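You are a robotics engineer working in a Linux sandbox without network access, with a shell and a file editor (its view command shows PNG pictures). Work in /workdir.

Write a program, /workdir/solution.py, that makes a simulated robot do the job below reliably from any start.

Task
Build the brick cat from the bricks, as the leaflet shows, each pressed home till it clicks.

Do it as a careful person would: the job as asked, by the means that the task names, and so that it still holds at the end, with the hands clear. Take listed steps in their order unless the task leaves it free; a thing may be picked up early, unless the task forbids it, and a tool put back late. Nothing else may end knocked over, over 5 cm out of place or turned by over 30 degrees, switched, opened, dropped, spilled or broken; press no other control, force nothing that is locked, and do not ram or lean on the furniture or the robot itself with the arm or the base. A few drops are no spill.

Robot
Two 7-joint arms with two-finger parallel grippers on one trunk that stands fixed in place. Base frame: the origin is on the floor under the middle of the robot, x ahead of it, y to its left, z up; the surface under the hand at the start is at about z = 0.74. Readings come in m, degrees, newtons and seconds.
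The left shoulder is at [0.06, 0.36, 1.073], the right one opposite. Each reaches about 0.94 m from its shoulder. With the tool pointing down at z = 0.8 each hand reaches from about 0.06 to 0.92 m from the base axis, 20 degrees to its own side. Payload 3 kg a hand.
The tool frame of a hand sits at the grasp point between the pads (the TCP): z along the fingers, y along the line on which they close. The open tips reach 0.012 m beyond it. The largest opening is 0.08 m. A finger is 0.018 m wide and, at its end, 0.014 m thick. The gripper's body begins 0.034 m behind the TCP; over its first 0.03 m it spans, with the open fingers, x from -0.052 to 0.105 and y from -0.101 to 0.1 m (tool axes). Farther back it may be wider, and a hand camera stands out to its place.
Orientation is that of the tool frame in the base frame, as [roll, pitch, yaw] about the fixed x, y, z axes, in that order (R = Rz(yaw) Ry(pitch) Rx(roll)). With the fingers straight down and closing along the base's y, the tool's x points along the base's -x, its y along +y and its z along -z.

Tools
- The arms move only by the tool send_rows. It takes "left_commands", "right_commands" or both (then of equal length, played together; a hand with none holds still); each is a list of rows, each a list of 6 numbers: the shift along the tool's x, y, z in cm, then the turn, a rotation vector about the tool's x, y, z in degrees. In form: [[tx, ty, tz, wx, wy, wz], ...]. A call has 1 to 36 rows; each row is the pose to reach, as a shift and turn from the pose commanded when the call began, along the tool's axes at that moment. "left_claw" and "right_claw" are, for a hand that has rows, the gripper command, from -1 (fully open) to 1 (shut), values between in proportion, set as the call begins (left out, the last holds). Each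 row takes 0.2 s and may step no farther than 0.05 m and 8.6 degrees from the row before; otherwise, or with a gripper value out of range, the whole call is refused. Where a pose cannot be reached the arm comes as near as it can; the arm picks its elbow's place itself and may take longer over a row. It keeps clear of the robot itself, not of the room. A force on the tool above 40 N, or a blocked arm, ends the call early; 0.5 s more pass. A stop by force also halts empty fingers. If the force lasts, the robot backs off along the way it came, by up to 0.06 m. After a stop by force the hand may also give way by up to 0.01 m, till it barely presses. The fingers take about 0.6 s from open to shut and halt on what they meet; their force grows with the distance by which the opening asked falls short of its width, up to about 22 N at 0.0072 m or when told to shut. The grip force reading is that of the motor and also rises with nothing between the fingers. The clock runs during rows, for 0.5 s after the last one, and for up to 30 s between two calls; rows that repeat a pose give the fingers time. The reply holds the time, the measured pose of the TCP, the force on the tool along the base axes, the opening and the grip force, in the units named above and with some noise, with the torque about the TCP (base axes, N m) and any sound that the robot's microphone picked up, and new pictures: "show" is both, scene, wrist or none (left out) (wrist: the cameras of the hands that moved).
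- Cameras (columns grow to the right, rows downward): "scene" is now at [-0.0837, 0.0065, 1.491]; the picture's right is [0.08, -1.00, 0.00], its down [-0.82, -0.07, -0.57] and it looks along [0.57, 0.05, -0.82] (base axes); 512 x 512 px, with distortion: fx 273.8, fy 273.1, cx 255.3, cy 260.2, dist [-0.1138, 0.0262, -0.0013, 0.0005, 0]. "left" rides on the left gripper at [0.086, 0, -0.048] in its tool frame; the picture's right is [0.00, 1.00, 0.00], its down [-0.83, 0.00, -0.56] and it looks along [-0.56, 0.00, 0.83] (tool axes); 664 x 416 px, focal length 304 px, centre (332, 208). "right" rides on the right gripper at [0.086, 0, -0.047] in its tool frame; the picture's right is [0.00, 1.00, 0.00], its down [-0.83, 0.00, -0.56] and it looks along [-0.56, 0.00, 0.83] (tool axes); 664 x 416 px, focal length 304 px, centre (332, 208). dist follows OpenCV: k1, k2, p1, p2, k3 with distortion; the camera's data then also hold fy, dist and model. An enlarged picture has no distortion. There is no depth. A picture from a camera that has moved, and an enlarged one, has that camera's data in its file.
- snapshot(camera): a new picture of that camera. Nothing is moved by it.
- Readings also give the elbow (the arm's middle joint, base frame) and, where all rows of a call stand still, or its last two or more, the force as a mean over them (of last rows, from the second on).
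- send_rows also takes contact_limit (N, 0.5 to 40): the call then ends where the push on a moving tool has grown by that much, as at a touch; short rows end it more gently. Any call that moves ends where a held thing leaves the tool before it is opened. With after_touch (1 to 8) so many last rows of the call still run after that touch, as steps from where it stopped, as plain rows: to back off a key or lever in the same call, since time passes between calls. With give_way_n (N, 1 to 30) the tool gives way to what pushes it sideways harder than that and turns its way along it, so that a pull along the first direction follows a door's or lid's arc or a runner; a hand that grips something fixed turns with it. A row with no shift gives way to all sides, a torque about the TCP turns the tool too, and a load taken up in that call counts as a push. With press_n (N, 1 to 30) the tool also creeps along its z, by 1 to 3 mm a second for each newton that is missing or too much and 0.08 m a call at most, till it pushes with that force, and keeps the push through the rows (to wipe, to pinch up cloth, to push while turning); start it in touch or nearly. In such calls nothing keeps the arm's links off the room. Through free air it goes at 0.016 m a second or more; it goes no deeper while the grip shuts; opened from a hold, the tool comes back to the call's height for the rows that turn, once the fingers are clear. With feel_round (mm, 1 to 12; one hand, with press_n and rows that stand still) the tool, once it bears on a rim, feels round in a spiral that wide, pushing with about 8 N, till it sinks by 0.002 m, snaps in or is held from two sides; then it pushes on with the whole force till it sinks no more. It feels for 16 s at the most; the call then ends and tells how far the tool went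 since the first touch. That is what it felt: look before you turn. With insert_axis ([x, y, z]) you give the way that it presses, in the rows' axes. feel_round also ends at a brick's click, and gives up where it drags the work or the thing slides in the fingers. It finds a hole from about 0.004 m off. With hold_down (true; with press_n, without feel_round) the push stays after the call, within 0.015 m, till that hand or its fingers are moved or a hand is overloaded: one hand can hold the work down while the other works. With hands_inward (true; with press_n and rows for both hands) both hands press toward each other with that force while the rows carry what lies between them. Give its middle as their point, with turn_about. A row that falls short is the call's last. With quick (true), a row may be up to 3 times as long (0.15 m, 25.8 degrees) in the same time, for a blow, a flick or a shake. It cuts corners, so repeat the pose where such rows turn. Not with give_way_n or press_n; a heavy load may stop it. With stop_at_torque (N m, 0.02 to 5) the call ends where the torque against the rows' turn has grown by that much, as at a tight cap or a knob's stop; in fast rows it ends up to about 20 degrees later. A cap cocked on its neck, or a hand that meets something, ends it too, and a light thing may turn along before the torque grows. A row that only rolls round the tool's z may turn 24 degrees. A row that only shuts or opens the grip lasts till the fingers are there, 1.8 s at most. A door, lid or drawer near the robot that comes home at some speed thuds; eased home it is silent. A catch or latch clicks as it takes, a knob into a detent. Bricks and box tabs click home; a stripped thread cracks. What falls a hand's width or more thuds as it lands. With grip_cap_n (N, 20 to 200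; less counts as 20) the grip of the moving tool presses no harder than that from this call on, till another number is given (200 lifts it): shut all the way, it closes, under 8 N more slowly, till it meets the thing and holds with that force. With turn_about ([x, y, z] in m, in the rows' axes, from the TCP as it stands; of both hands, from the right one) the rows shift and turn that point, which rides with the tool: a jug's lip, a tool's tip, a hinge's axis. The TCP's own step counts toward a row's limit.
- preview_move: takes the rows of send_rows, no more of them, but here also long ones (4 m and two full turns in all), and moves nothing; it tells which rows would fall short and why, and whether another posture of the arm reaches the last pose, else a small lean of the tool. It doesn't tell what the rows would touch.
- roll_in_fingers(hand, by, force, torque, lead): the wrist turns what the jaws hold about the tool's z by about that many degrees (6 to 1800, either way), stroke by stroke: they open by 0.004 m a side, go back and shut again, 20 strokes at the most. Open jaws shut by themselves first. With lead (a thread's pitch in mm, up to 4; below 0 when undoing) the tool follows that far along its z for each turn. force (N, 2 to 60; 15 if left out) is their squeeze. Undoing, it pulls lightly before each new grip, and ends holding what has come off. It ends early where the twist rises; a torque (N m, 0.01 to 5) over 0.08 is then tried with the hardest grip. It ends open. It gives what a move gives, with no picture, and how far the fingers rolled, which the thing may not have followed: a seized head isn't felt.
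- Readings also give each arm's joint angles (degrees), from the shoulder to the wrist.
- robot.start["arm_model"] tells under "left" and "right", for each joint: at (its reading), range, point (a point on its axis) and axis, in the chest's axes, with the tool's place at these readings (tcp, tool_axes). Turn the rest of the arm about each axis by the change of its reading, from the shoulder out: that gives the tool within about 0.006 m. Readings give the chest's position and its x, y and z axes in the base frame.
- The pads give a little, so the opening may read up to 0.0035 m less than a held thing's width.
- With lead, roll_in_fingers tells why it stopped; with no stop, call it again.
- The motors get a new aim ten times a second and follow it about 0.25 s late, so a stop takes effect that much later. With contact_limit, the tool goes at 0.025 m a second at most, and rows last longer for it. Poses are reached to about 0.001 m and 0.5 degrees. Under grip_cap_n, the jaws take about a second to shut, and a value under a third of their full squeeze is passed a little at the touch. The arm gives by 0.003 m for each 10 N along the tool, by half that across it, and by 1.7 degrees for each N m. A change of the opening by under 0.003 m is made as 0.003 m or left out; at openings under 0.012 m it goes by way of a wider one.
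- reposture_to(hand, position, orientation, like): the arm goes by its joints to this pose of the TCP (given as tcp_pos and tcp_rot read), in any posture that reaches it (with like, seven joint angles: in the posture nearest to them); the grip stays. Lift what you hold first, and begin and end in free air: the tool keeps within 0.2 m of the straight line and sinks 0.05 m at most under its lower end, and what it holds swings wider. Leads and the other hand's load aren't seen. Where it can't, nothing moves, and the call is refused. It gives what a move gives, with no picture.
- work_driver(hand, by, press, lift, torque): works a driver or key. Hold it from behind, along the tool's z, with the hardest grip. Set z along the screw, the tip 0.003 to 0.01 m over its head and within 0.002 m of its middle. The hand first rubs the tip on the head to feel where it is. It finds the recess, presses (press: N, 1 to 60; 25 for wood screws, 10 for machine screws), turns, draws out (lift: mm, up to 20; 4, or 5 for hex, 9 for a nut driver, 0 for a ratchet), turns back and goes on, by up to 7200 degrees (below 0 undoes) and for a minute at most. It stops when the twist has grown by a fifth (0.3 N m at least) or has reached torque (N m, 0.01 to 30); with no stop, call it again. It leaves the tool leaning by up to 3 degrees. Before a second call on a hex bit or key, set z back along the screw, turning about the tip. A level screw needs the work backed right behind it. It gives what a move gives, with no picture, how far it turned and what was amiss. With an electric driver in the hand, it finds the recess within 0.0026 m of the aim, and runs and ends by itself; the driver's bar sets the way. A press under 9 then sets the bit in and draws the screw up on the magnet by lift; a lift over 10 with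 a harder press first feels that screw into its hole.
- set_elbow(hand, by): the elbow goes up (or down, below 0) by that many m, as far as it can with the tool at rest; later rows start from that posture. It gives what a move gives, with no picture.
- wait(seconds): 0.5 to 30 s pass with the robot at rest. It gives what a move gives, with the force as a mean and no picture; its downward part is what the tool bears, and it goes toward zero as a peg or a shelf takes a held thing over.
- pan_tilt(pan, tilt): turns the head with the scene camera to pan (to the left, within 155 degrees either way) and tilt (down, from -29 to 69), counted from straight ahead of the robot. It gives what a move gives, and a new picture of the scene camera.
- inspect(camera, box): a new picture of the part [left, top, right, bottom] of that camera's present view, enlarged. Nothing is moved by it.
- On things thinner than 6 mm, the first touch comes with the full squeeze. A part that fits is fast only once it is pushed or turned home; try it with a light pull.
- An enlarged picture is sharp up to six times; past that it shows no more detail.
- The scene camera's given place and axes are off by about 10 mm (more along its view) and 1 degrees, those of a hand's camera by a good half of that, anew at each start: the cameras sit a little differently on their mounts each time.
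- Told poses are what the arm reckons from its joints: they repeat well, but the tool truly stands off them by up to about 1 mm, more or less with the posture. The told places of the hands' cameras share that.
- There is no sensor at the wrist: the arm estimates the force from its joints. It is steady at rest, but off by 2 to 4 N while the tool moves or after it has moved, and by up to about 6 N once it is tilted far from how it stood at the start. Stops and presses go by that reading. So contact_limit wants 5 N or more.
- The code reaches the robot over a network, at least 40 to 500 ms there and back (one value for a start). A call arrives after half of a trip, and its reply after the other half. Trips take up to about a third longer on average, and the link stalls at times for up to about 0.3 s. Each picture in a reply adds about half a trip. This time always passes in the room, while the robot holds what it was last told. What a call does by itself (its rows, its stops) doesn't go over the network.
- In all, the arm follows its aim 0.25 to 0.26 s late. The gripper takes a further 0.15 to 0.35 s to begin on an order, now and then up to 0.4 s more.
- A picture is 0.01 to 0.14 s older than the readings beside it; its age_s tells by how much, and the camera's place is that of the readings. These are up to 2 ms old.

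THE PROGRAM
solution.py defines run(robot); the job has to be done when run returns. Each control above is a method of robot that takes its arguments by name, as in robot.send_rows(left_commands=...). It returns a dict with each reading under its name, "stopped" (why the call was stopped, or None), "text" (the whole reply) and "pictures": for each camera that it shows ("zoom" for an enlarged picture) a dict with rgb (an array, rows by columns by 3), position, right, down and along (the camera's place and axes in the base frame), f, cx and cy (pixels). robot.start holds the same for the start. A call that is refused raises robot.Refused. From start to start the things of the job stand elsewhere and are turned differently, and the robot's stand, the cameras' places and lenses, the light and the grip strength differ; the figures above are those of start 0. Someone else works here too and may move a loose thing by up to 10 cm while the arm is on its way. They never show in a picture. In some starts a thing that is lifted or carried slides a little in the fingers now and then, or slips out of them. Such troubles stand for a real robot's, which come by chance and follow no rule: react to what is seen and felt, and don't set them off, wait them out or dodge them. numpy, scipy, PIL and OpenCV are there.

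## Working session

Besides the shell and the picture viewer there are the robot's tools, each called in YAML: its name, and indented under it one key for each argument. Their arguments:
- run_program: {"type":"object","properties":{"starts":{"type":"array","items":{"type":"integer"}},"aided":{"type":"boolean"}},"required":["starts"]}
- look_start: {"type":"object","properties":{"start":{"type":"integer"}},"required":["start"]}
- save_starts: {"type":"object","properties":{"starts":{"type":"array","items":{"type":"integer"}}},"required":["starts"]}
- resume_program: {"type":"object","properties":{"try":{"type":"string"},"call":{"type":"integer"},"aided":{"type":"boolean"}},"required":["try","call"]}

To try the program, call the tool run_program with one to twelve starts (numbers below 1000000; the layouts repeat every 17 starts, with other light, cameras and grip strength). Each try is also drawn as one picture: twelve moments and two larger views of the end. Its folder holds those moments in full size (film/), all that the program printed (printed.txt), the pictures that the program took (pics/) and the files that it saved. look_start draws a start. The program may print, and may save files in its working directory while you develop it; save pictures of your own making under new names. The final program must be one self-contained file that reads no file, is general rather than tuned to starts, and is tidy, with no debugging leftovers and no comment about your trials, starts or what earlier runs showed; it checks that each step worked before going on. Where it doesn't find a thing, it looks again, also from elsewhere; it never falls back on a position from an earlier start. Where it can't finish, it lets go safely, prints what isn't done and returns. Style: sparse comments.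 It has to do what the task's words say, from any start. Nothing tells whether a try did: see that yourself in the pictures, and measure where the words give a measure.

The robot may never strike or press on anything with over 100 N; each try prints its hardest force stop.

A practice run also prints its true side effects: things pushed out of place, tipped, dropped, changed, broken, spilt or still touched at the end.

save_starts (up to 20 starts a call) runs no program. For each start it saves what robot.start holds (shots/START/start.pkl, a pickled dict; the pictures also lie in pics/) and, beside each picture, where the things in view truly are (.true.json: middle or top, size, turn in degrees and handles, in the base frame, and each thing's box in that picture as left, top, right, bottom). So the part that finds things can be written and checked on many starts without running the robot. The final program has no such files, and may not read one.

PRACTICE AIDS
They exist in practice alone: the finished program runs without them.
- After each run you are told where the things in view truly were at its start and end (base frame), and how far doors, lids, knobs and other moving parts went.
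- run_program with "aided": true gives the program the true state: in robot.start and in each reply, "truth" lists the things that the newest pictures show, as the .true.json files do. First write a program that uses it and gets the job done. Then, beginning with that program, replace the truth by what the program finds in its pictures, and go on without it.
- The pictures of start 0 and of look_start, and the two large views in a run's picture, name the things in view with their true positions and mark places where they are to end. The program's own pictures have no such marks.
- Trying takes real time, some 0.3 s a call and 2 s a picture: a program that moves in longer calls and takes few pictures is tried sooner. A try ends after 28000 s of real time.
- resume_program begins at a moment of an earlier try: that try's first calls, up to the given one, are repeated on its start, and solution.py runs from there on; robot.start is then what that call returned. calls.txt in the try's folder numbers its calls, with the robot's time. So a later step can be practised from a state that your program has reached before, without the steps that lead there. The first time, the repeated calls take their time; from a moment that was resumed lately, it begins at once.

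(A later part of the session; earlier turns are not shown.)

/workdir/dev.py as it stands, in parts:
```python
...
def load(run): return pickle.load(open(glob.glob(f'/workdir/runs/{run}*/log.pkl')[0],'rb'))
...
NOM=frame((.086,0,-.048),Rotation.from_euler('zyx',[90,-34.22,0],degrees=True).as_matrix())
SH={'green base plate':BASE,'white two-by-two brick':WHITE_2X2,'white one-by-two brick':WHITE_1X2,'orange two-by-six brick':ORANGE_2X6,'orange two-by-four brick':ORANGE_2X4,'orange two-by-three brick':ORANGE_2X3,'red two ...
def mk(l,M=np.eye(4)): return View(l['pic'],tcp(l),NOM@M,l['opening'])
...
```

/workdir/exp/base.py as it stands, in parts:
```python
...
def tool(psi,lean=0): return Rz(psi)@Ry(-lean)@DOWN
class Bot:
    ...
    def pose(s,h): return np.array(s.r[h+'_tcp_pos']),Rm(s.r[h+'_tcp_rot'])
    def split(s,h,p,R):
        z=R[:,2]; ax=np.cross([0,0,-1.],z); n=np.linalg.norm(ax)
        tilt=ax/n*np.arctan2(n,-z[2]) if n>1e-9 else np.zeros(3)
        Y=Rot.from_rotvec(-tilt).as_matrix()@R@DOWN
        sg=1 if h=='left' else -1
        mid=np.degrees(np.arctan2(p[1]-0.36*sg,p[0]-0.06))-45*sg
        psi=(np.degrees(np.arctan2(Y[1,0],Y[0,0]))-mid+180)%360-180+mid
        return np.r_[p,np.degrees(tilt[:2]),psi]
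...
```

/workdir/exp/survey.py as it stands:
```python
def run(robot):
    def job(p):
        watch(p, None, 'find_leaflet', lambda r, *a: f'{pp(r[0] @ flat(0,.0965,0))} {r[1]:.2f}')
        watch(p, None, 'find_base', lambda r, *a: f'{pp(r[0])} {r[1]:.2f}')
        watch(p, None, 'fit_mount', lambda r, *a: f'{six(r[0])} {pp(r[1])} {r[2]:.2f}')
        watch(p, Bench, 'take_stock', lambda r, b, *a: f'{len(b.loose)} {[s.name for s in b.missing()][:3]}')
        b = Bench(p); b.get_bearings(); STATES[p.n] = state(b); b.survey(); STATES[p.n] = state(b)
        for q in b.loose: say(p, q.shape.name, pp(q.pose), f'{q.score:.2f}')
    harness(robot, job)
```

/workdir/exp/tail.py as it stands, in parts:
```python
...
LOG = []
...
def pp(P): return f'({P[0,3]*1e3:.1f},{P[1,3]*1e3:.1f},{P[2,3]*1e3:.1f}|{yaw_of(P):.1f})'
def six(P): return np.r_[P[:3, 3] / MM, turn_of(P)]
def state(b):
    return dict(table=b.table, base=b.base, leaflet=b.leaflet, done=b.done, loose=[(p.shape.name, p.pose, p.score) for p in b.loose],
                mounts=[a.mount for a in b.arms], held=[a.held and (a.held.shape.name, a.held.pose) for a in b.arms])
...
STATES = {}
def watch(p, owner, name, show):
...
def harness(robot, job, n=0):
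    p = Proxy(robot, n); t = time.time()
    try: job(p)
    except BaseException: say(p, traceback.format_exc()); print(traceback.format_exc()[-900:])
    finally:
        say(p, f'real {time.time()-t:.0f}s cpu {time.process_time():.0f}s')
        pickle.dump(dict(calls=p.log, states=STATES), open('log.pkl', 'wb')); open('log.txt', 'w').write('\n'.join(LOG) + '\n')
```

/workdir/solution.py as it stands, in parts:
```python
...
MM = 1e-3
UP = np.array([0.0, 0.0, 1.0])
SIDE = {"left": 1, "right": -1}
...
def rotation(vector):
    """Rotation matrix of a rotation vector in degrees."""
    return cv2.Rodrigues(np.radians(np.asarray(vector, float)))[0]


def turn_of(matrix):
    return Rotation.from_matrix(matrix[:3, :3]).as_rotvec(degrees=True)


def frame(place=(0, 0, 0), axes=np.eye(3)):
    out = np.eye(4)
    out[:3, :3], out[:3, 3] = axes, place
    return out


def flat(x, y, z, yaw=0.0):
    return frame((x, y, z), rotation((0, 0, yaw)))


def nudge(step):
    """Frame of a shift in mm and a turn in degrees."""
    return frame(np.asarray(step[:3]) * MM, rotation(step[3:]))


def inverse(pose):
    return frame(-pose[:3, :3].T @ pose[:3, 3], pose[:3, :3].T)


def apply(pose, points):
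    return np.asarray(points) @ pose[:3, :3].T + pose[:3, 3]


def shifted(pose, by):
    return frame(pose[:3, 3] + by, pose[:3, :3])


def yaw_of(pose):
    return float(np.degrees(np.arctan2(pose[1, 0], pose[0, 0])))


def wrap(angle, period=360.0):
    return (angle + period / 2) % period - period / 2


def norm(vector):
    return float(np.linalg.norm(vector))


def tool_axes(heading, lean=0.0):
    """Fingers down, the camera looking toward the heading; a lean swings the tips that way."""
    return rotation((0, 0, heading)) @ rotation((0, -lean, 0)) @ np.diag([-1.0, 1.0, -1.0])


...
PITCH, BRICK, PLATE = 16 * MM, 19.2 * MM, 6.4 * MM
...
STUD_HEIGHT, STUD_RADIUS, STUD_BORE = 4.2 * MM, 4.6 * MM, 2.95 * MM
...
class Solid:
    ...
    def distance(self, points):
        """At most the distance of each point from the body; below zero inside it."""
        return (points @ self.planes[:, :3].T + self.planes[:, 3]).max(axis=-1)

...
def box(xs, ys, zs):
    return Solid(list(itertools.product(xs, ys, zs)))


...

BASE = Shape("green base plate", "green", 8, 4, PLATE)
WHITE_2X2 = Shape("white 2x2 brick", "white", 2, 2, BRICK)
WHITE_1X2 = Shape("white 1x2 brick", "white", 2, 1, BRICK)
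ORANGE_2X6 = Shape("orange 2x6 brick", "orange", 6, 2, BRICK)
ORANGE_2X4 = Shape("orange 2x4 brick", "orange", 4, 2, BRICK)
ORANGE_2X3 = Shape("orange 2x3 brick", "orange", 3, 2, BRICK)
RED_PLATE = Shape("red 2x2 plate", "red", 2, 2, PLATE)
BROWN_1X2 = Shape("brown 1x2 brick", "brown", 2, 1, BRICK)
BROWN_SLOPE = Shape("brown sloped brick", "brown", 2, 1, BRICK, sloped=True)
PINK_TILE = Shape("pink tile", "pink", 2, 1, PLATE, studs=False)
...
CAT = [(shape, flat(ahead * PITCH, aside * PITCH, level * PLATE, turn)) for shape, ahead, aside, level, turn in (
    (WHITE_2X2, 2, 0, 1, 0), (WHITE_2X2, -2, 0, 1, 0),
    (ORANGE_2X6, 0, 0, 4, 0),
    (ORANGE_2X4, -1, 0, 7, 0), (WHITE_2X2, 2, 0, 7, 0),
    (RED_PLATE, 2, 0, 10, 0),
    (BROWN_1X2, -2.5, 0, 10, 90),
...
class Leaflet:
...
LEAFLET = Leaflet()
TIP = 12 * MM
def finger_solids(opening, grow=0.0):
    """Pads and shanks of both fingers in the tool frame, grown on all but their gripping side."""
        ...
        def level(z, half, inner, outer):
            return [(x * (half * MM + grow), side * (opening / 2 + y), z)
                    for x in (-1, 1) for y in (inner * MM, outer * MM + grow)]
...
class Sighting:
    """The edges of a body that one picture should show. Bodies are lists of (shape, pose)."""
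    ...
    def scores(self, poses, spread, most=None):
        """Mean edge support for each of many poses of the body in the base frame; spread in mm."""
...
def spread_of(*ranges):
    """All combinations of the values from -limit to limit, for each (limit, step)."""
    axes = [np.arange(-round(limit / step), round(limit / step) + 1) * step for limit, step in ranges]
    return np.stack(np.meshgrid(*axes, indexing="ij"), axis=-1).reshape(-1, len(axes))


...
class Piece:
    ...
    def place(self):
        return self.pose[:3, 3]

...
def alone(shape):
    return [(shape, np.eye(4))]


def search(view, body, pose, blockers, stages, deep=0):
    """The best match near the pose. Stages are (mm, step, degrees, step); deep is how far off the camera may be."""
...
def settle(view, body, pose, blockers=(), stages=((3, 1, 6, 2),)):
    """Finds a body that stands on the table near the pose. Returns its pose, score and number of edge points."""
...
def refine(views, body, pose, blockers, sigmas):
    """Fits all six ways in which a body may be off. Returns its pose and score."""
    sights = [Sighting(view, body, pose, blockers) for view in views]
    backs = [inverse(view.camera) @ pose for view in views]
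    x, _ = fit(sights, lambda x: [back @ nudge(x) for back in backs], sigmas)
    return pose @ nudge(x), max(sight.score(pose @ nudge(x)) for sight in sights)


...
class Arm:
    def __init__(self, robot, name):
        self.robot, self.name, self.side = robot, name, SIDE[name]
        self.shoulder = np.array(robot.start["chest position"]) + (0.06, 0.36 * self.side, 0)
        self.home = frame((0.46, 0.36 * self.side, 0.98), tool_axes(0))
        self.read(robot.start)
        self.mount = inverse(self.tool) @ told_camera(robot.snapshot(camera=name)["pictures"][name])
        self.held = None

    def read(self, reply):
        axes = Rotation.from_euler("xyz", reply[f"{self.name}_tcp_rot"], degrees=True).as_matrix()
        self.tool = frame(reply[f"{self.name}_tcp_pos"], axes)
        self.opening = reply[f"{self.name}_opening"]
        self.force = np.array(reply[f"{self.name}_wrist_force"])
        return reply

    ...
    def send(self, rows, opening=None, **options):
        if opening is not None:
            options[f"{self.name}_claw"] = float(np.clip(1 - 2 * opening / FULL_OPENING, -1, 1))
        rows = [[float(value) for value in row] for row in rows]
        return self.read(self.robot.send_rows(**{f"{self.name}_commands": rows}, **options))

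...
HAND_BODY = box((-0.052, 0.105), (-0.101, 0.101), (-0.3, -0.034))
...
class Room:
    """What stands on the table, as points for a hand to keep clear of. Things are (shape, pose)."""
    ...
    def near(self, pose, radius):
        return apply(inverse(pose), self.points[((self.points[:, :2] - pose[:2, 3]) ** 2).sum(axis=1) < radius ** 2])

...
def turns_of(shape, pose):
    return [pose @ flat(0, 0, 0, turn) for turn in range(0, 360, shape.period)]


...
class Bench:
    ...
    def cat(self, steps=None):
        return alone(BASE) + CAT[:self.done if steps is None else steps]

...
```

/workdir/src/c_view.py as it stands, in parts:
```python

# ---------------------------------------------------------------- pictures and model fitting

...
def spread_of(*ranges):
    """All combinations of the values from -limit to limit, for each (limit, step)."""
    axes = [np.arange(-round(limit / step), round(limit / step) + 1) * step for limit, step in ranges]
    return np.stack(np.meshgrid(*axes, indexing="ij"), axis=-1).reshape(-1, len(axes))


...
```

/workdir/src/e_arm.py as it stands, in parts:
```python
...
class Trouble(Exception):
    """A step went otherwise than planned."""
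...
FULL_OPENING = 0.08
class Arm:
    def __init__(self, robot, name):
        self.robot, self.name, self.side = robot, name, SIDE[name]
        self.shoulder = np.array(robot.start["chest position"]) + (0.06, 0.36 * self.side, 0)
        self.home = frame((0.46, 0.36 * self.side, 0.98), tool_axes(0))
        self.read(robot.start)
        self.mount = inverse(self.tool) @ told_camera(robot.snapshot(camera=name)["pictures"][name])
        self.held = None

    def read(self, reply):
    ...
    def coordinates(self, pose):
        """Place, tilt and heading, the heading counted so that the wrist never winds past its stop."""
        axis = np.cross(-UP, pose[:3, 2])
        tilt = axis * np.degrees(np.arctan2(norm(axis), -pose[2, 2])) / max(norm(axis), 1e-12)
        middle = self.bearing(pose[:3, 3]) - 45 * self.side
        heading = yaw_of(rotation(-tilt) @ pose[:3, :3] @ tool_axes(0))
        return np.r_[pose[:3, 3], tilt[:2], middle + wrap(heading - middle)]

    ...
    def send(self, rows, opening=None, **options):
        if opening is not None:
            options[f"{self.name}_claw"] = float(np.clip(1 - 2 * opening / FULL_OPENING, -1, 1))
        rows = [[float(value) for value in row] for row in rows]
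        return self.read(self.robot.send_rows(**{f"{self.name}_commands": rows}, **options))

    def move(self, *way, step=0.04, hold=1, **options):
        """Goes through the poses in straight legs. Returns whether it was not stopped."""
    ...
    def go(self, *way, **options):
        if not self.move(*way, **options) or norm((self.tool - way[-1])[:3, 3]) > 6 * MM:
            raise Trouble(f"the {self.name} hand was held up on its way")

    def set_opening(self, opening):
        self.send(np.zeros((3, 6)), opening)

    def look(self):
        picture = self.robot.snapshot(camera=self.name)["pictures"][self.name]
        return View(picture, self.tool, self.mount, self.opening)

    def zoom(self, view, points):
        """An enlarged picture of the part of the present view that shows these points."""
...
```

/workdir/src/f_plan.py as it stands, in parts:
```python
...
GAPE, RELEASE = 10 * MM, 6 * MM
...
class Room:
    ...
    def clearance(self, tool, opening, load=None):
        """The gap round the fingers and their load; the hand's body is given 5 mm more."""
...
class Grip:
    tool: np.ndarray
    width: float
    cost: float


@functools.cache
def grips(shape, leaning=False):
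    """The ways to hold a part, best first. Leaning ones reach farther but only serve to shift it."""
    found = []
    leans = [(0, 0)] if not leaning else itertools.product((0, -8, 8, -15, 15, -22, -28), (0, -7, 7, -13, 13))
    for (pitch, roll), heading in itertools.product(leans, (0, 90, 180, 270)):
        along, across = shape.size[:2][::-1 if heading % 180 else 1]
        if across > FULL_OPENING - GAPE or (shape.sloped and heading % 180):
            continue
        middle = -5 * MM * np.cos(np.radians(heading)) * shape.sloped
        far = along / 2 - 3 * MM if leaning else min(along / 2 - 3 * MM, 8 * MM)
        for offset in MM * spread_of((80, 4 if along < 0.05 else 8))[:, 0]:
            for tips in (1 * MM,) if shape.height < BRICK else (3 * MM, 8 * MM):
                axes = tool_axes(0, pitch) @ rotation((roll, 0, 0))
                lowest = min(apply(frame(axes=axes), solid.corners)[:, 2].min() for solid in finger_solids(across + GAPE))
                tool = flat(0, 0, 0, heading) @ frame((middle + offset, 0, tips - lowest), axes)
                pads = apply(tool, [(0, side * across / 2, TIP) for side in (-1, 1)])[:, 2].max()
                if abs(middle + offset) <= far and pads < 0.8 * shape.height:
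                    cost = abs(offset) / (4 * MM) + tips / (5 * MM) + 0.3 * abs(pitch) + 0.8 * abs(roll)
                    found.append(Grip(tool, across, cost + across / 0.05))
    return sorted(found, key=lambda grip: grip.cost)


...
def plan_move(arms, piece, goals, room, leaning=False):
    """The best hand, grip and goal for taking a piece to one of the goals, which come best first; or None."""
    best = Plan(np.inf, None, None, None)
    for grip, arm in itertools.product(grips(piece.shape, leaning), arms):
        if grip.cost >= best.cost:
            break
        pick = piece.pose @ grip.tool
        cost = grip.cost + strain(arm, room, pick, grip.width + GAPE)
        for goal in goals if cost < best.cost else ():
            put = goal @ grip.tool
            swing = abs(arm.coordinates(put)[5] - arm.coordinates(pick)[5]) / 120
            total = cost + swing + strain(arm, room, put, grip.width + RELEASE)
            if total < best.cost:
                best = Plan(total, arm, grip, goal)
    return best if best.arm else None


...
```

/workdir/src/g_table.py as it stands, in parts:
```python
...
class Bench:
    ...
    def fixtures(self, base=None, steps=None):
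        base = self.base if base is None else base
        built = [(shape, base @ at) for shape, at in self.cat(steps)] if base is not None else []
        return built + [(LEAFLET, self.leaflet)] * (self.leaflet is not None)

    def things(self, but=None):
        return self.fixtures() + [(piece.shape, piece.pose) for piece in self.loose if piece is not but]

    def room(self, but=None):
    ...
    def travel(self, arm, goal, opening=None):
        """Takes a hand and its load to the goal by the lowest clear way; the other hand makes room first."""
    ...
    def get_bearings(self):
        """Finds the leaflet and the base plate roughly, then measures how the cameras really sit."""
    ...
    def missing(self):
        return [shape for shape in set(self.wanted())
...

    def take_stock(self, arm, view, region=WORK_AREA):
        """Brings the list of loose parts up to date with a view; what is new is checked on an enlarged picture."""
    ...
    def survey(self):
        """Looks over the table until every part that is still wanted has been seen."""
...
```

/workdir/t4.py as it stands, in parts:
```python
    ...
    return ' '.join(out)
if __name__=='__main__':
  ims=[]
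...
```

```bash
cd /workdir; sed -i 's/axes = \[np.arange(-round(limit \/ step), round(limit \/ step) + 1) \* step for limit, step in ranges\]/axes = [np.arange(-round(limit \/ step), round(limit \/ step) + 1.0) * step for limit, step in ranges]/' src/c_view.py
cat > fake.py <<'E'
"""Rough offline stand-in for the robot: kinematic, painter's rendering. usage: python fake.py LAYOUT [seed] [opts] ; runs ./solution.py"""
import sys,json,time,os
exec(open(os.environ.get('SOL','/workdir/solution.py')).read())
cv2.setNumThreads(1)
SH={'green base plate':BASE,'white two-by-two brick':WHITE_2X2,'white one-by-two brick':WHITE_1X2,'orange two-by-six brick':ORANGE_2X6,'orange two-by-four brick':ORANGE_2X4,'orange two-by-three brick':ORANGE_2X3,'red two-by-two building plate':RED_PLATE,'brown one-by-two brick':BROWN_1X2,'brown one-by-two sloped brick':BROWN_SLOPE,'pink one-by-two building tile':PINK_TILE}
COL=dict(green=(25,120,45),white=(225,222,210),orange=(225,110,25),red=(170,20,18),brown=(75,38,18),pink=(235,150,175))
NOM=frame((.086,0,-.048),Rotation.from_euler('zyx',[90,-34.22,0],degrees=True).as_matrix())
def layout(s):
    T={}
    for c in ('scene','left','right'):
        for t in json.load(open(f'/workdir/shots/{s%17}/pics/000_{c}.true.json'))['things']: T[t['name'],tuple(t['centre'])]=t
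    lf=json.load(open('/workdir/leaflets.json')).get(str(s%17),[1.0,0,-90])
    return [Piece(SH[t['name']],flat(*t['centre'][:2],.74,t['yaw'])) for t in T.values() if t['name'] in SH], flat(lf[0],lf[1],.74,lf[2])@flat(0,-.0965,0)
class Fake:
    class Refused(Exception): pass
    def __init__(s,lay,seed=0,slide=0,drop=0,move=0):
        s.rng=np.random.default_rng(seed); s.pieces,s.leaflet=layout(lay); s.base=s.pieces[0]; s.cat={}; s.t=0; s.n=0; s.pics=0; s.ev=[]
        s.slide,s.drop,s.moves=slide,drop,move
        s.tool={h:frame((.55,.25*k,1.03),tool_axes(0)) for h,k in SIDE.items()}; s.op={h:.08 for h in SIDE}; s.held={h:None for h in SIDE}; s.F=0
        s.mount={h:NOM@nudge(np.r_[s.rng.normal(0,[3,3,7]),s.rng.normal(0,.3,3)]) for h in SIDE}; s.start=s.reply()
    def note(s,*a): s.ev.append(f'[{s.n}] '+' '.join(map(str,a)))
    def reply(s,stopped=None,text=''):
        r={'stopped':stopped,'text':text,'time_s':s.t,'chest position':[0,0,1.073],'pictures':{}}
        for h in SIDE:
            r[h+'_tcp_pos']=list(s.tool[h][:3,3].round(4)); r[h+'_tcp_rot']=list(Rotation.from_matrix(s.tool[h][:3,:3]).as_euler('xyz',degrees=True).round(1)); r[h+'_opening']=s.op[h]; r[h+'_wrist_force']=[0,0,0.]
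        return r
    def render(s,h,f,cx,cy):
        C=s.tool[h]@s.mount[h]; B=inverse(C); eye=C[:3,3]; im=np.zeros((832,1328,3),np.uint8); im[:]=(95,125,155); L=np.array([.3,.5,.8])
        def poly(P,c):
            q=apply(B,P)
            if (q[:,2]>.01).all(): cv2.fillConvexPoly(im,cv2.convexHull(np.rint(np.clip((q[:,:2]/q[:,2:]*f+(cx,cy))*2-.5,-2e4,2e4)*16).astype(np.int32)),[float(x) for x in c],cv2.LINE_8,4)
        def solid(so,P,c):
            for pl in so.planes:
                pts=apply(P,so.corners[np.abs(so.corners@pl[:3]+pl[3])<1e-6]); n=P[:3,:3]@pl[:3]
                if n@(eye-pts[0])>0: poly(pts,np.array(c)*(.62+.38*n@L))
        at=lambda a,u:apply(s.leaflet,[a*.21,u*.0965,u*.265])
        for a0,a1,u0,u1,c in [(a,a+.25,u,u+.25,(210,205,195)) for a in np.arange(-1,1,.25) for u in np.arange(0,1,.25)]+[(a-.004,a+.004,.03,.89,(40,40,40)) for a in (-.48,0,.48)]+[(-.96,.96,u-.003,u+.003,(40,40,40)) for u in (.317,.61,.895)]: poly(np.array([at(a0,u0),at(a1,u0),at(a1,u1),at(a0,u1)]),c)
        an=np.arange(24)*np.pi/12; ring=np.c_[np.cos(an),np.sin(an),0*an]
        for p in sorted(s.pieces,key=lambda p:(round(p.place[2],2),-norm(p.place-eye))):
            c=np.array(COL[p.shape.colour]); solid(p.shape.solid,p.pose,c)
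            for st in sorted(p.shape.studs,key=lambda st:-norm(apply(p.pose,[*st,0])-eye)):
                top=apply(p.pose,np.r_[st,p.shape.top]+STUD_RADIUS*ring)
                poly(np.vstack([top,apply(p.pose,np.r_[st,p.shape.height]+STUD_RADIUS*ring)]),c*.6); poly(top,np.minimum(c*1.1+10,255)); poly(apply(p.pose,np.r_[st,p.shape.top]+STUD_BORE*ring),c*.45)
        for so in finger_solids(s.op[h]+.001): solid(so,s.tool[h],(50,50,52))
        im=cv2.GaussianBlur(cv2.resize(im,(664,416),interpolation=cv2.INTER_AREA),(0,0),.6)+s.rng.normal(0,2,(416,664,3)); T=s.tool[h]@NOM; s.pics+=1
        return dict(rgb=np.clip(im,0,255).astype(np.uint8),position=T[:3,3],right=T[:3,0],down=T[:3,1],along=T[:3,2],f=f,cx=cx,cy=cy)
    def snapshot(s,camera): s.n+=1; return dict(text='',pictures={camera:s.render(camera,303.9,332,208)})
    def inspect(s,camera,box):
        s.n+=1; assert 0<=box[0]<box[2]<=664 and 0<=box[1]<box[3]<=416,box
        k=664/(box[2]-box[0]); return dict(text='',pictures={'zoom':s.render(camera,303.9*k,(332-box[0])*k,(208-box[1])*k)})
    def wait(s,seconds): s.n+=1; s.t+=seconds; return s.reply()
    def put(s,p,P):
        p.pose=P
        if p is s.base or p in s.cat:
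            if p in s.cat: s.base.pose=P@inverse(s.cat[p])
            for q,at in s.cat.items(): q.pose=s.base.pose@at
    def gap(s,h,T):
        g=s.held[h]; own=[g[0]] if g else []
        if g and (g[0] is s.base or g[0] in s.cat): own=[s.base,*s.cat]
        R=Room(.74,[(p.shape,p.pose) for p in s.pieces if p not in own]+[(LEAFLET,s.leaflet)]); pts=R.near(T,.2)
        d=[so.distance(pts).min(initial=1) for so in finger_solids(s.op[h])+[HAND_BODY]]+[min(apply(T,so.corners)[:,2].min() for so in finger_solids(s.op[h])+[HAND_BODY])-.74]
        if g: P=T@g[1]; d+=[apply(P,g[0].shape.solid.corners)[:,2].min()-.74+.0002,g[0].shape.solid.distance(R.near(P,.12)).min(initial=1)]
        return min(d),int(np.argmin(d))
    def free(s,p,around,far):
        for _ in range(99):
            a=s.rng.uniform(0,7); P=flat(*(around[:2]+s.rng.uniform(.3,1)*far*np.array([np.cos(a),np.sin(a)])),.74,yaw_of(p.pose)+s.rng.normal(0,20))
            if Room(.74,[(q.shape,q.pose) for q in s.pieces if q is not p and not(p is s.base and q in s.cat)]+[(LEAFLET,s.leaflet)]).gap(p.shape,P)>.004 and .54<P[0,3]<.88 and -.33<P[1,3]<.42 and s.base.shape.hull.distance(apply(inverse(s.base.pose),P[:3,3]))>(-1 if p is s.base else .01): return P
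            far*=1.02
        return flat(*p.place[:2],.74,yaw_of(p.pose))
    def send_rows(s,contact_limit=None,press_n=None,feel_round=None,insert_axis=None,grip_cap_n=None,**kw):
        s.n+=1; h='left' if 'left_commands' in kw else 'right'; rows=np.array(kw[h+'_commands']); T0=s.tool[h]; s.t+=.5+.2*len(rows); assert len(rows)<=36
        d=np.diff(np.vstack([np.zeros(6),rows]),axis=0)
        P=[T0]+[T0@frame(r[:3]/100,rotation(r[3:])) for r in rows]
        if np.linalg.norm(d[:,:3],axis=1).max()>5 or max(norm(turn_of(inverse(a)@b)) for a,b in itertools.pairwise(P))>8.6: raise s.Refused('step')
        if h+'_claw' in kw:
            op=(1-kw[h+'_claw'])*.04; g=s.held[h]
            if g and op>s.op[h]+.001:
                s.held[h]=None; p=g[0]
                if p not in s.cat:
                    if p.place[2]>.745: s.note('LET FALL',p.shape.name,p.place); s.put(p,s.free(p,p.place,.05))
                    else: s.put(p,flat(*p.place[:2],.74,yaw_of(p.pose)))
            if not s.held[h]:
                for p in s.pieces if op<s.op[h] else ():
                    q=apply(inverse(T0)@p.pose,np.vstack([p.shape.skin,p.shape.inner])); q=q[(abs(q[:,0])<.009)&(q[:,2]<TIP)&(abs(q[:,1])<s.op[h]/2+.001)]
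                    if len(q) and np.ptp(q[:,1])>op:
                        H=inverse(T0)@p.pose; k=np.abs(H[1,:2]).argmax(); ax=H[:3,k]*np.sign(H[1,k]); c=np.cross(ax,[0,1,0]); H[:3,:3]=rotation(np.degrees(c/max(norm(c),1e-9)*np.arcsin(norm(c))))@H[:3,:3]
                        H[1,3]=0; s.held[h]=(p,H); op=p.shape.size[k]-.001; s.put(p,T0@H); break
                s.op[h]=op
        if press_n:
            g=s.held[h]
            if not g: return s.reply()
            p=g[0]
            for sh,at in CAT[:len(s.cat)+2]:
                for G in turns_of(sh,s.base.pose@at) if sh is p.shape else ():
                    e=inverse(G)@p.pose
                    if norm(e[:2,3])<(.003 if feel_round else .0008) and norm(turn_of(e))<3 and e[2,3]<.012:
                        s.note('click',sh.name,np.round(e[:3,3]*1e3,2),np.round(turn_of(e),2)); s.tool[h]=G@inverse(g[1]); p.pose=G; s.cat[p]=inverse(s.base.pose)@G; return s.reply('sank' if feel_round else None,'heard: click')
            s.note('no click'); return s.reply()
        P[-1]=P[-1]@nudge(np.r_[s.rng.normal(0,.2,3),s.rng.normal(0,.05,3)])
        sh=np.array([.06,.36*SIDE[h],1.073]); q=apply(inverse(P[-1]),sh)
        if np.hypot(norm(q[:2])-.088,q[2]+.207)>.715: s.note('OUT OF REACH',P[-1][:3,3])
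        for a,b in itertools.pairwise(P):
            n=int(norm((b-a)[:3,3])/(.0004 if contact_limit else .006))+1; rv=turn_of(inverse(a)@b); last=s.gap(h,s.tool[h])[0]
            for i in range(1,n+1):
                T=frame(a[:3,3]+(b-a)[:3,3]*i/n,a[:3,:3]@rotation(rv*i/n)); gp,k=s.gap(h,T) if T[2,3]<1.0 else (1,0)
                if gp<-.0004 and gp<last-1e-4 and not(s.held[h] and s.held[h][0] in s.cat):
                    if not contact_limit or k==4 or k<4: s.note('HIT',h,k,T[:3,3].round(3),contact_limit)
                    return s.reply('force')
                s.tool[h]=T; g=s.held[h]
                if g: s.put(g[0],T@g[1])
            if g and g[0].place[2]>.748 and g[0] not in s.cat and norm((b-a)[:3,3])>.005:
                if s.rng.random()<s.drop: s.note('drop',g[0].shape.name); s.held[h]=None; s.op[h]=0; s.put(g[0],s.free(g[0],g[0].place,.04))
                elif s.rng.random()<s.slide: x=s.rng.normal(0,1,3)*(2,0,5); s.note('slide',x.round(1)); s.held[h]=(g[0],nudge([x[0],0,s.rng.uniform(0,2),0,x[2],0])@g[1]); s.put(g[0],T@s.held[h][1])
            if not g and s.moves and b[2,3]<a[2,3]-.005:
                for p in s.pieces[1:]:
                    if p not in s.cat and norm(p.place[:2]-T[:2,3])<.03 and .79<T[2,3]<.85 and s.rng.random()<s.moves: s.put(p,s.free(p,p.place,.1)); s.note('moved',p.shape.name,p.place)
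        return s.reply()
if __name__=='__main__':
    opts=dict((k,float(v)) for k,v in (a.split('=') for a in sys.argv[2:])); seed=int(opts.pop('seed',0))
    for lay in map(int,sys.argv[1].split(',')):
        r=Fake(lay,seed+lay,**opts); b0=r.base.pose.copy(); t=time.time(); os.makedirs(f'/tmp/fake{lay}',exist_ok=True); os.chdir(f'/tmp/fake{lay}')
        if 'LOG' in globals(): LOG.clear()
        run(r); open('events.txt','w').write('\n'.join(r.ev)+'\n')
        print(f'== {lay}: built {len(r.cat)} calls {r.n} pics {r.pics} sim {r.t:.0f}s real {time.time()-t:.0f}s base moved {norm(r.base.place-b0[:3,3])*1e3:.0f}',[e for e in r.ev if not any(w in e for w in ('] click','slide','moved'))][:6],flush=True)
E
echo '{"1":[0.967,0.018,-99],"3":[0.98,-0.08,-76],"7":[0.99,-0.07,-73],"13":[0.933,-0.072,-85],"15":[1.01,-0.04,-106],"16":[1.05,-0.01,-106],"11":[1.085,-0.121,-93]}' > leaflets.json
cat src/*.py exp/tail.py exp/survey.py > solution.py; export OMP_NUM_THREADS=1; python fake.py 13; cat /tmp/fake13/log.txt
```

```text
== 13: built 0 calls 54 pics 33 sim 57s real 49s base moved 0 []
[8] find_leaflet 1s (935.1,-79.6,740.0|-85.0) 0.29
[8] find_base 1s (707.3,30.4,752.0|91.1) 0.66
[10] find_base 1s (701.7,31.9,737.9|90.9) 0.74
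[12] find_base 1s (710.4,34.3,737.9|90.8) 0.65
[14] find_base 1s (709.8,39.7,737.9|90.8) 0.77
[16] find_base 1s (706.1,43.2,737.9|90.8) 0.76
[16] fit_mount 0s [ 6.04 -0.35 -2.54  0.21 -0.07  0.16] (704.1,37.9,739.1|-89.3) 0.95
[19] find_base 1s (710.7,35.3,751.1|91.0) 0.74
[21] find_base 1s (701.6,31.6,751.1|91.1) 0.69
[23] find_base 1s (697.6,34.4,751.1|90.9) 0.81
[25] find_base 1s (696.7,40.6,751.1|91.0) 0.80
[25] fit_mount 0s [ 4.78 -9.53  7.38  0.06  0.66 -0.13] (704.0,38.1,739.4|-88.6) 0.95
[25] find_leaflet 1s (934.2,-72.4,739.4|-85.5) 0.36
[34] take_stock 8s 6 ['white 1x2 brick', 'pink tile', 'orange 2x3 brick']
[38] take_stock 5s 8 ['white 1x2 brick', 'pink tile', 'orange 2x6 brick']
[46] take_stock 10s 13 ['white 1x2 brick']
[48] take_stock 5s 13 ['white 1x2 brick']
[51] take_stock 5s 13 ['white 1x2 brick']
[54] take_stock 5s 13 []
[54] orange 2x4 brick (729.8,276.7,739.4|91.2) 1.03
[54] white 2x2 brick (624.1,96.2,739.4|27.4) 1.03
[54] white 2x2 brick (715.4,184.8,739.4|61.6) 1.04
[54] brown sloped brick (613.4,232.1,739.4|64.3) 1.04
[54] brown sloped brick (771.2,189.1,739.4|126.1) 0.91
[54] orange 2x3 brick (876.2,290.8,739.4|53.2) 1.02
[54] red 2x2 plate (781.0,255.0,739.4|11.3) 0.97
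[54] orange 2x6 brick (774.8,-172.1,739.4|94.7) 1.06
[54] orange 2x4 brick (727.3,-271.6,739.4|91.6) 1.03
[54] white 2x2 brick (699.4,-96.6,739.4|81.3) 1.03
[54] brown 1x2 brick (724.0,-159.8,739.4|94.2) 1.01
[54] pink tile (582.2,-112.7,739.4|111.6) 1.02
[54] white 1x2 brick (642.9,321.0,739.4|76.3) 1.00
[54] real 49s cpu 49s
```

```bash
cd /workdir; cat > src/h_build.py <<'E'


# ---------------------------------------------------------------- building

SIGHT_HEIGHT, HOVER_HEIGHT = 36 * MM, STUD_HEIGHT + 2.2 * MM
BASE_SHIFT = 0.042


def raised(tool, height):
    return shifted(tool, height * UP)


def backed(tool, distance):
    return tool @ frame((0, 0, -distance))


class Builder(Bench):
    def pick(self, arm, piece, grip):
        self.travel(arm, backed(piece.pose @ grip.tool, 0.085), grip.width + GAPE)
        if piece.shape is BASE:
            piece.pose = self.watch_base(arm, [arm.look()])
        else:
            self.take_stock(arm, arm.look(), [(middle - 0.1, middle + 0.1) for middle in piece.place[:2]])
            if piece not in self.loose:
                raise Trouble(f"the {piece.shape.name} is no longer where it was")
        arm.go(backed(piece.pose @ grip.tool, 0.031))
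        pose, score, _ = settle(arm.look(), alone(piece.shape), piece.pose, self.things(piece))
        if score < 0.27 or norm((pose - piece.pose)[:3, 3]) > 2.5 * MM:
            raise Trouble(f"the {piece.shape.name} has moved")
        piece.pose, tool = pose, pose @ grip.tool
        if self.room(piece).clearance(tool, grip.width + GAPE) < 0.3 * MM:
            raise Trouble(f"there is no room for the fingers at the {piece.shape.name}")
        if piece.shape.height < BRICK:
            arm.go(backed(tool, 4 * MM), step=0.005, contact_limit=8)
            if not arm.move(backed(tool, -5 * MM), step=0.8 * MM, contact_limit=5):
                tool[2, 3] = max(arm.tool[2, 3] + 0.8 * MM, tool[2, 3] - 3 * MM)
            arm.go(raised(tool, 2 * MM), tool, step=MM)
        else:
            arm.go(tool, step=0.005, contact_limit=8)
        arm.set_opening(0)
        if not -4.5 * MM < arm.opening - grip.width < 2.5 * MM:
            arm.set_opening(grip.width + GAPE)
            raise Trouble(f"the fingers did not close well on the {piece.shape.name}")
        held = inverse(arm.tool) @ piece.pose
        held[:3, :3], held[1, 3] = (grip.level @ grip.tool[:3, :3].T), 0
        arm.held, arm.width = Piece(piece.shape, held), grip.width
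        self.loose = [other for other in self.loose if other is not piece]
        arm.go(raised(arm.tool, 3 * MM if piece.shape is BASE else 0.02), step=0.01)

    def check_grip(self, arm):
        if arm.opening < arm.width - 6 * MM:
            shape, arm.held = arm.held.shape, None
            raise Trouble(f"the {shape.name} slipped out of the fingers")

    def watch_held(self, arm):
        """Measures how the part sits in the fingers. Returns the pictures."""
        self.check_grip(arm)
        held, view = arm.held, arm.look()
        body, pose = alone(held.shape), arm.tool @ held.pose
        views = [view, arm.zoom(view, apply(pose, 1.35 * (held.shape.hull.corners - 0.01 * UP) + 0.01 * UP))]
        for far, step, turn, turn_step in ((9, 1, 24, 3), (1.2, 0.4, 3, 1)):
            moves = [nudge((x, 0, z, 0, pitch, 0)) for x, z, pitch in spread_of((far, step), (far, step), (turn, turn_step))]
            poses = arm.tool @ np.array(moves) @ inverse(arm.tool) @ pose
            pose = poses[Sighting(view, body, pose).scores(poses, 0.7 * step, 150).argmax()]
        pose, score = refine(views, body, pose, (), (2, 2, 2, 2, 2, 2))
        if score < 0.2:
            raise Trouble(f"the {held.shape.name} sits badly in the fingers")
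        held.pose = inverse(arm.tool) @ pose
        return views

    def watch_base(self, arm, views):
        """Measures where the cat stands, as this arm's camera sees it."""
        blockers = [(piece.shape, piece.pose) for piece in self.loose]
        blockers += [(arm.held.shape, arm.tool @ arm.held.pose)] if arm.held else []
        pose = search(views[0], self.cat(), self.base, blockers, ((5, 1, 3, 1),))
        pose, score = refine(views, self.cat(), pose, blockers, (3, 3, 1, 0.3, 0.3, 2))
        if score < 0.25:
            raise Trouble("the cat is not where it was")
        self.base = flat(*pose[:2, 3], self.table, yaw_of(pose))
        return pose

    def set_down(self, arm, goal):
        """Puts what the hand holds on the table."""
        self.travel(arm, raised(goal @ inverse(arm.held.pose), 0.035))
        self.watch_held(arm)
        tool = goal @ inverse(arm.held.pose)
        arm.move(raised(tool, 4 * MM), step=0.005, contact_limit=6)
        arm.move(raised(tool, -2 * MM), step=0.8 * MM, contact_limit=5)
        self.check_grip(arm)
        self.loose.append(Piece(arm.held.shape, goal))
        self.let_go(arm)

    def let_go(self, arm):
        arm.set_opening(min(arm.width + RELEASE, FULL_OPENING))
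        arm.held = None
        arm.move(backed(arm.tool, 0.04), step=0.015)

    def way_in(self, at):
        """The sideways gap to keep on the way down, from a part that stands right beside the new one."""
        shape = CAT[self.done][0]
        for other, there in CAT[:self.done]:
            if abs(there[2, 3] - at[2, 3]) < MM and Room(0, [(other, there)]).gap(shape, at) < 2 * MM:
                return self.base[:3, :3] @ (at - there)[:3, 3] * 2 * MM / norm((at - there)[:3, 3])
        return np.zeros(3)

    def attach(self, arm, at):
        """Lines the held part up over its studs and presses it home."""
        shape = arm.held.shape
        self.travel(arm, raised(self.base @ at @ inverse(arm.held.pose), SIGHT_HEIGHT))
        seen = self.watch_base(arm, self.watch_held(arm))
        home = seen @ at @ inverse(arm.held.pose)
        if arm.slack(home) < -8 * MM or self.room().clearance(home, arm.width + RELEASE) < -0.5 * MM:
            raise Trouble(f"the {shape.name} cannot be set on as it is held")
        aside = shifted(home, self.way_in(at))
        arm.go(raised(aside, 0.03), hold=0)
        arm.go(raised(aside, HOVER_HEIGHT), step=0.005, contact_limit=8)
        self.line_up(arm, at, home)

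    def line_up(self, arm, at, home):
        for _ in range(4):
            arm.go(raised(home, HOVER_HEIGHT), hold=2)
            if norm((arm.tool - home)[:2, 3]) < 0.25 * MM and norm(turn_of(inverse(home) @ arm.tool)) < 0.35:
                break
        self.press(arm, at, home)

    def press(self, arm, at, home):
        reply = arm.send(np.zeros((8, 6)), press_n=22)
        if "click" not in reply["text"]:
            raise Trouble("no click")
        self.done += 1
        self.let_go(arm)

    def next_piece(self, shape, among):
        """Of like parts the one nearest to the cat goes first, before the cat can get in its way."""
        return min((piece for piece in among if piece.shape is shape), default=None,
                   key=lambda piece: norm(piece.place - self.base[:3, 3]))

    def plan_step(self, piece, step, base, others):
        things = self.fixtures(base, step) + [(other.shape, other.pose) for other in others if other is not piece]
        return plan_move(self.arms, piece, turns_of(piece.shape, base @ CAT[step][1]), Room(self.table, things))

    def free_spots(self, shape, near, base, but=None):
        """Poses on the table, nearest first, that are well clear of everything and in easy reach."""
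        room = Room(self.table, self.things(but) + self.fixtures(base, len(CAT)))
        places = [np.array([x, side * y]) for x in np.arange(0.58, 0.79, 0.02) for y in np.arange(0.12, 0.37, 0.02)
                  for side in SIDE.values()]
        for place in sorted(places, key=lambda place: norm(place - near[:2, 3])):
            for turn in (0, 30, -30, 60, -60, 90):
                spot = flat(*place, self.table, yaw_of(near) + turn)
                if room.gap(shape, spot) > 0.027:
                    yield spot

    def bring_out(self, piece, step, base):
        """Moves a part that cannot go straight onto the cat to a spot from which it can."""
        room, tries = self.room(piece), 0
        for spot in self.free_spots(piece.shape, piece.pose, base, piece):
            onward = self.plan_step(Piece(piece.shape, spot), step, base, [p for p in self.loose if p is not piece])
            if onward and onward.cost < 9:
                plan = plan_move(self.arms, piece, [spot], room, leaning=True)
                if plan:
                    self.pick(plan.arm, piece, plan.grip)
                    return self.set_down(plan.arm, spot)
                if (tries := tries + 1) > 3:
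                    break
        raise Trouble(f"the {piece.shape.name} cannot be reached")

    def building_site(self):
        """Where the plate should lie for both hands to reach all of the cat: here, or a little nearer."""
        def slack(shift):
            tools = [frame(apply(self.base, at[:3, 3]) + shift + 0.018 * UP, tool_axes(0)) for _, at in CAT]
            return min(arm.slack(tool) for arm in self.arms for tool in tools)

        shifts = sorted(spread_of((BASE_SHIFT, 0.007), (BASE_SHIFT, 0.007), (0, 1)), key=norm)
        if slack(shifts[0]) > 2 * MM:
            return self.base
        return shifted(self.base, max((s for s in shifts if norm(s) <= BASE_SHIFT), key=lambda s: min(slack(s), 0.014)))

    def in_the_way(self, site):
        """The first part that the plate or the growing cat would cut off, or that lies out of reach; with its step."""
        left = list(self.loose)
        plate = Room(self.table, [(BASE, site)])
        for step in range(self.done, len(CAT)):
            if piece := self.next_piece(CAT[step][0], left):
                if plate.gap(piece.shape, piece.pose) < 8 * MM * (site is not self.base) or \
                        not self.plan_step(piece, step, site, left):
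                    return piece, step
                left.remove(piece)

    def shift_base(self, site):
        piece = Piece(BASE, self.base)
        plan = plan_move(self.arms, piece, [site], self.room(piece), leaning=True)
        if not plan:
            raise Trouble("the base plate cannot be moved nearer")
        arm = plan.arm
        self.pick(arm, piece, plan.grip)
        arm.go(raised(site @ inverse(arm.held.pose), 2 * MM), step=0.004, contact_limit=8)
        arm.move(raised(arm.tool, -4 * MM), step=0.8 * MM, contact_limit=5)
        self.base = site
        self.let_go(arm)

    def prepare(self):
        site = self.building_site()
        for _ in range(10):
            if not (blocked := self.in_the_way(site)):
                break
            self.bring_out(*blocked, site)
        if site is not self.base:
            self.shift_base(site)

    def add_next(self):
        shape = CAT[self.done][0]
        if not self.next_piece(shape, self.loose):
            self.survey()
        if not (piece := self.next_piece(shape, self.loose)):
            raise Trouble(f"the {shape.name} is not to be seen")
        if not (plan := self.plan_step(piece, self.done, self.base, self.loose)):
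            return self.bring_out(piece, self.done, self.base)
        at = inverse(self.base) @ plan.goal
        self.pick(plan.arm, piece, plan.grip)
        self.attach(plan.arm, at)
E
python - <<'E'
s=open('/workdir/src/f_plan.py').read()
s=s.replace('''    cost: float


@functools.cache''','''    cost: float
    level: np.ndarray


@functools.cache''').replace("cost + across / 0.05))","cost + across / 0.05, rotation((roll, 0, 0))))")
s=s.replace("put = goal @ grip.tool\n","put = goal @ grip.tool @ frame(axes=grip.level.T)\n")
open('/workdir/src/f_plan.py','w').write(s)
s=open('/workdir/src/e_arm.py').read()
s=s.replace("self.held = None\n","self.held, self.width = None, 0.0\n")
open('/workdir/src/e_arm.py','w').write(s)
s=open('/workdir/src/g_table.py').read()
s=s.replace('''        return self.fixtures() + [(piece.shape, piece.pose) for piece in self.loose if piece is not but]
''','''        things = self.fixtures() + [(piece.shape, piece.pose) for piece in self.loose if piece is not but]
        return things[1:] if but and but.shape is BASE else things
''')
open('/workdir/src/g_table.py','w').write(s)
E
cat > exp/watch.py <<'E'
def watch_all(p):
    watch(p, None, 'find_leaflet', lambda r, *a: f'{pp(r[0] @ flat(0,.0965,0))} {r[1]:.2f}')
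    watch(p, None, 'find_base', lambda r, *a: f'{pp(r[0])} {r[1]:.2f}')
    watch(p, None, 'fit_mount', lambda r, *a: f'{six(r[0])} {pp(r[1])} {r[2]:.2f}')
    watch(p, None, 'refine', lambda r, v, b, *a: f'{b[0][0].name} x{len(b)} {r[1]:.2f}')
    watch(p, Bench, 'take_stock', lambda r, b, *a: f'{len(b.loose)} {[s.name for s in b.missing()][:3]}')
    watch(p, Bench, 'survey', lambda r, b: '; '.join(f'{q.shape.name} {pp(q.pose)} {q.score:.2f}' for q in b.loose))
    watch(p, Builder, 'pick', lambda r, b, arm, q, g: f'{arm.name} {q.shape.name} {pp(q.pose)} grip {g.tool[:3,3]/MM} {arm.coordinates(q.pose@g.tool)[3:]} op {arm.opening} held {arm.held.pose[:3,3]/MM}')
    watch(p, Builder, 'watch_held', lambda r, b, arm: f'{arm.held.pose[:3,3]/MM} {turn_of(arm.tool@arm.held.pose@flat(0,0,0,-yaw_of(arm.tool@arm.held.pose)))[:2]} yaw {wrap(yaw_of(arm.held.pose),90):.2f}')
    watch(p, Builder, 'watch_base', lambda r, b, arm, v: f'{pp(r)} {turn_of(r@flat(0,0,0,-yaw_of(r)))[:2]}')
    watch(p, Builder, 'set_down', lambda r, b, arm, g: pp(g))
    watch(p, Builder, 'shift_base', lambda r, b, g: pp(g))
    def keep(r, b, *a): STATES[p.n] = state(b); return f'STATE done {b.done}'
    for n in ('prepare', 'add_next'): watch(p, Builder, n, keep)
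    watch(p, Builder, 'get_bearings', keep); watch(p, Builder, 'pick', keep)
E
cat > exp/full.py <<'E'
def run(robot):
    def job(p):
        watch_all(p)
        b = Builder(p); b.get_bearings(); b.survey(); b.prepare()
        while b.done < len(CAT): b.add_next()
    harness(robot, job)
E
cat src/*.py exp/tail.py exp/watch.py exp/full.py > solution.py; export OMP_NUM_THREADS=1; (python fake.py 16 & python fake.py 8; wait); grep -v "find_base\|refine\|take_stock\|STATE\|watch_" /tmp/fake16/log.txt | cut -c1-200
```

```text
Traceback (most recent call last):
  File "<string>", line 1246, in harness
  File "<string>", line 1269, in job
  File "<string>", line 1236, in g
  File "<string>", line 1186, in prepare
  File "<string>", line 1145, in bring_out
Trouble: the orange 2x6 brick cannot be reached

== 16: built 0 calls 47 pics 29 sim 49s real 42s base moved 0 []
Traceback (most recent call last):
  File "<string>", line 1246, in harness
  File "<string>", line 1269, in job
  File "<string>", line 1236, in g
  File "<string>", line 1186, in prepare
  File "<string>", line 1145, in bring_out
Trouble: the orange 2x6 brick cannot be reached

== 8: built 0 calls 66 pics 36 sim 73s real 58s base moved 0 []
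[8] find_leaflet 1s (1056.8,-12.6,740.0|-106.0) 0.19
[16] fit_mount 0s [ 2.25 -1.3  -9.42 -0.19 -0.16 -0.05] (732.0,-23.1,739.6|-112.3) 1.14
[25] fit_mount 0s [-1.5   1.78  7.66  0.34  0.46 -0.03] (732.0,-23.0,739.8|-112.1) 1.56
[25] find_leaflet 1s (1046.8,-10.6,739.8|-106.0) 0.27
[47] survey 31s orange 2x4 brick (587.2,270.9,739.8|97.9) 1.09; white 2x2 brick (697.7,116.3,739.8|11.8) 1.04; white 2x2 brick (637.8,71.1,739.8|55.0) 1.02; red 2x2 plate (777.7,187.1,739.8|88.9) 1.03
[47] prepare TROUBLE the orange 2x6 brick cannot be reached
[47] Traceback (most recent call last):
  File "<string>", line 1246, in harness
  File "<string>", line 1269, in job
  File "<string>", line 1236, in g
  File "<string>", line 1186, in prepare
  File "<string>", line 1145, in bring_out
Trouble: the orange 2x6 brick cannot be reached

[47] real 42s cpu 42s
```

```bash
cd /workdir; python - <<'E'
import json,numpy as np
A={}
for s in range(37):
    T={}
    for c in ('scene','left','right'):
        for t in json.load(open(f'/workdir/shots/{s}/pics/000_{c}.true.json'))['things']: T[t['name'],tuple(t['centre'])]=t
    A[s]=T
L=json.load(open('leaflets.json'))
for s in range(37):
    for (n,c),t in A[s].items():
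        if n=='leaflet': L[str(s%17)]=[c[0],c[1],t['yaw']]
    if s>=17:
        d=[(n,c) for n,c in A[s] if (n,c) not in A[s%17] and any(n==m for m,_ in A[s%17])]
        if d: print(s,len(d),d[:2],[k for k in A[s%17] if k[0]==d[0][0]])
print(L); json.dump(L,open('leaflets.json','w'))
E
grep -h "leaflet" runs/*/printed.txt | head -3 | cut -c1-200
```

```text
19 5 [('orange two-by-six brick', (0.807, -0.126, 0.752)), ('orange two-by-four brick', (0.595, -0.141, 0.752))] [('orange two-by-six brick', (0.807, -0.125, 0.752))]
23 2 [('white two-by-two brick', (0.714, 0.129, 0.752)), ('orange two-by-four brick', (0.713, 0.326, 0.752))] [('white two-by-two brick', (0.731, -0.119, 0.752)), ('white two-by-two brick', (0.715, 0.129, 0.752)), ('white two-by-two brick', (0.763, 0.205, 0.752))]
25 6 [('orange two-by-six brick', (0.849, -0.077, 0.752)), ('white two-by-two brick', (0.709, 0.101, 0.752))] [('orange two-by-six brick', (0.849, -0.078, 0.752))]
26 3 [('green base plate', (0.703, -0.018, 0.745)), ('white two-by-two brick', (0.811, 0.153, 0.752))] [('green base plate', (0.703, -0.017, 0.745))]
28 6 [('green base plate', (0.686, -0.005, 0.745)), ('orange two-by-six brick', (0.819, -0.087, 0.752))] [('green base plate', (0.686, -0.006, 0.745))]
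29 3 [('red two-by-two building plate', (0.77, 0.297, 0.745)), ('orange two-by-four brick', (0.708, 0.27, 0.752))] [('red two-by-two building plate', (0.77, 0.298, 0.745))]
30 6 [('white two-by-two brick', (0.699, -0.096, 0.752)), ('orange two-by-six brick', (0.775, -0.171, 0.752))] [('white two-by-two brick', (0.699, -0.097, 0.752)), ('white two-by-two brick', (0.624, 0.096, 0.752)), ('white two-by-two brick', (0.715, 0.184, 0.752))]
32 6 [('green base plate', (0.711, 0.039, 0.745)), ('orange two-by-four brick', (0.613, -0.242, 0.752))] [('green base plate', (0.711, 0.038, 0.745))]
{'1': [0.967, 0.018, -99.0], '3': [0.978, -0.079, -76.0], '7': [0.992, -0.067, -73.0], '13': [0.933, -0.072, -85.0], '15': [1.006, -0.039, -106.0], '16': [1.047, -0.011, -106.0], '11': [1.085, -0.121, -93]}
[{'name': 'green base plate', 'centre': [0.692, -0.029, 0.745], 'size': [0.128, 0.064, 0.011], 'yaw': -107.0, 'tilt': 0, 'foot_top_z': [0.74, 0.751]}, {'name': 'white two-by-two brick', 'centre': [0.7
```

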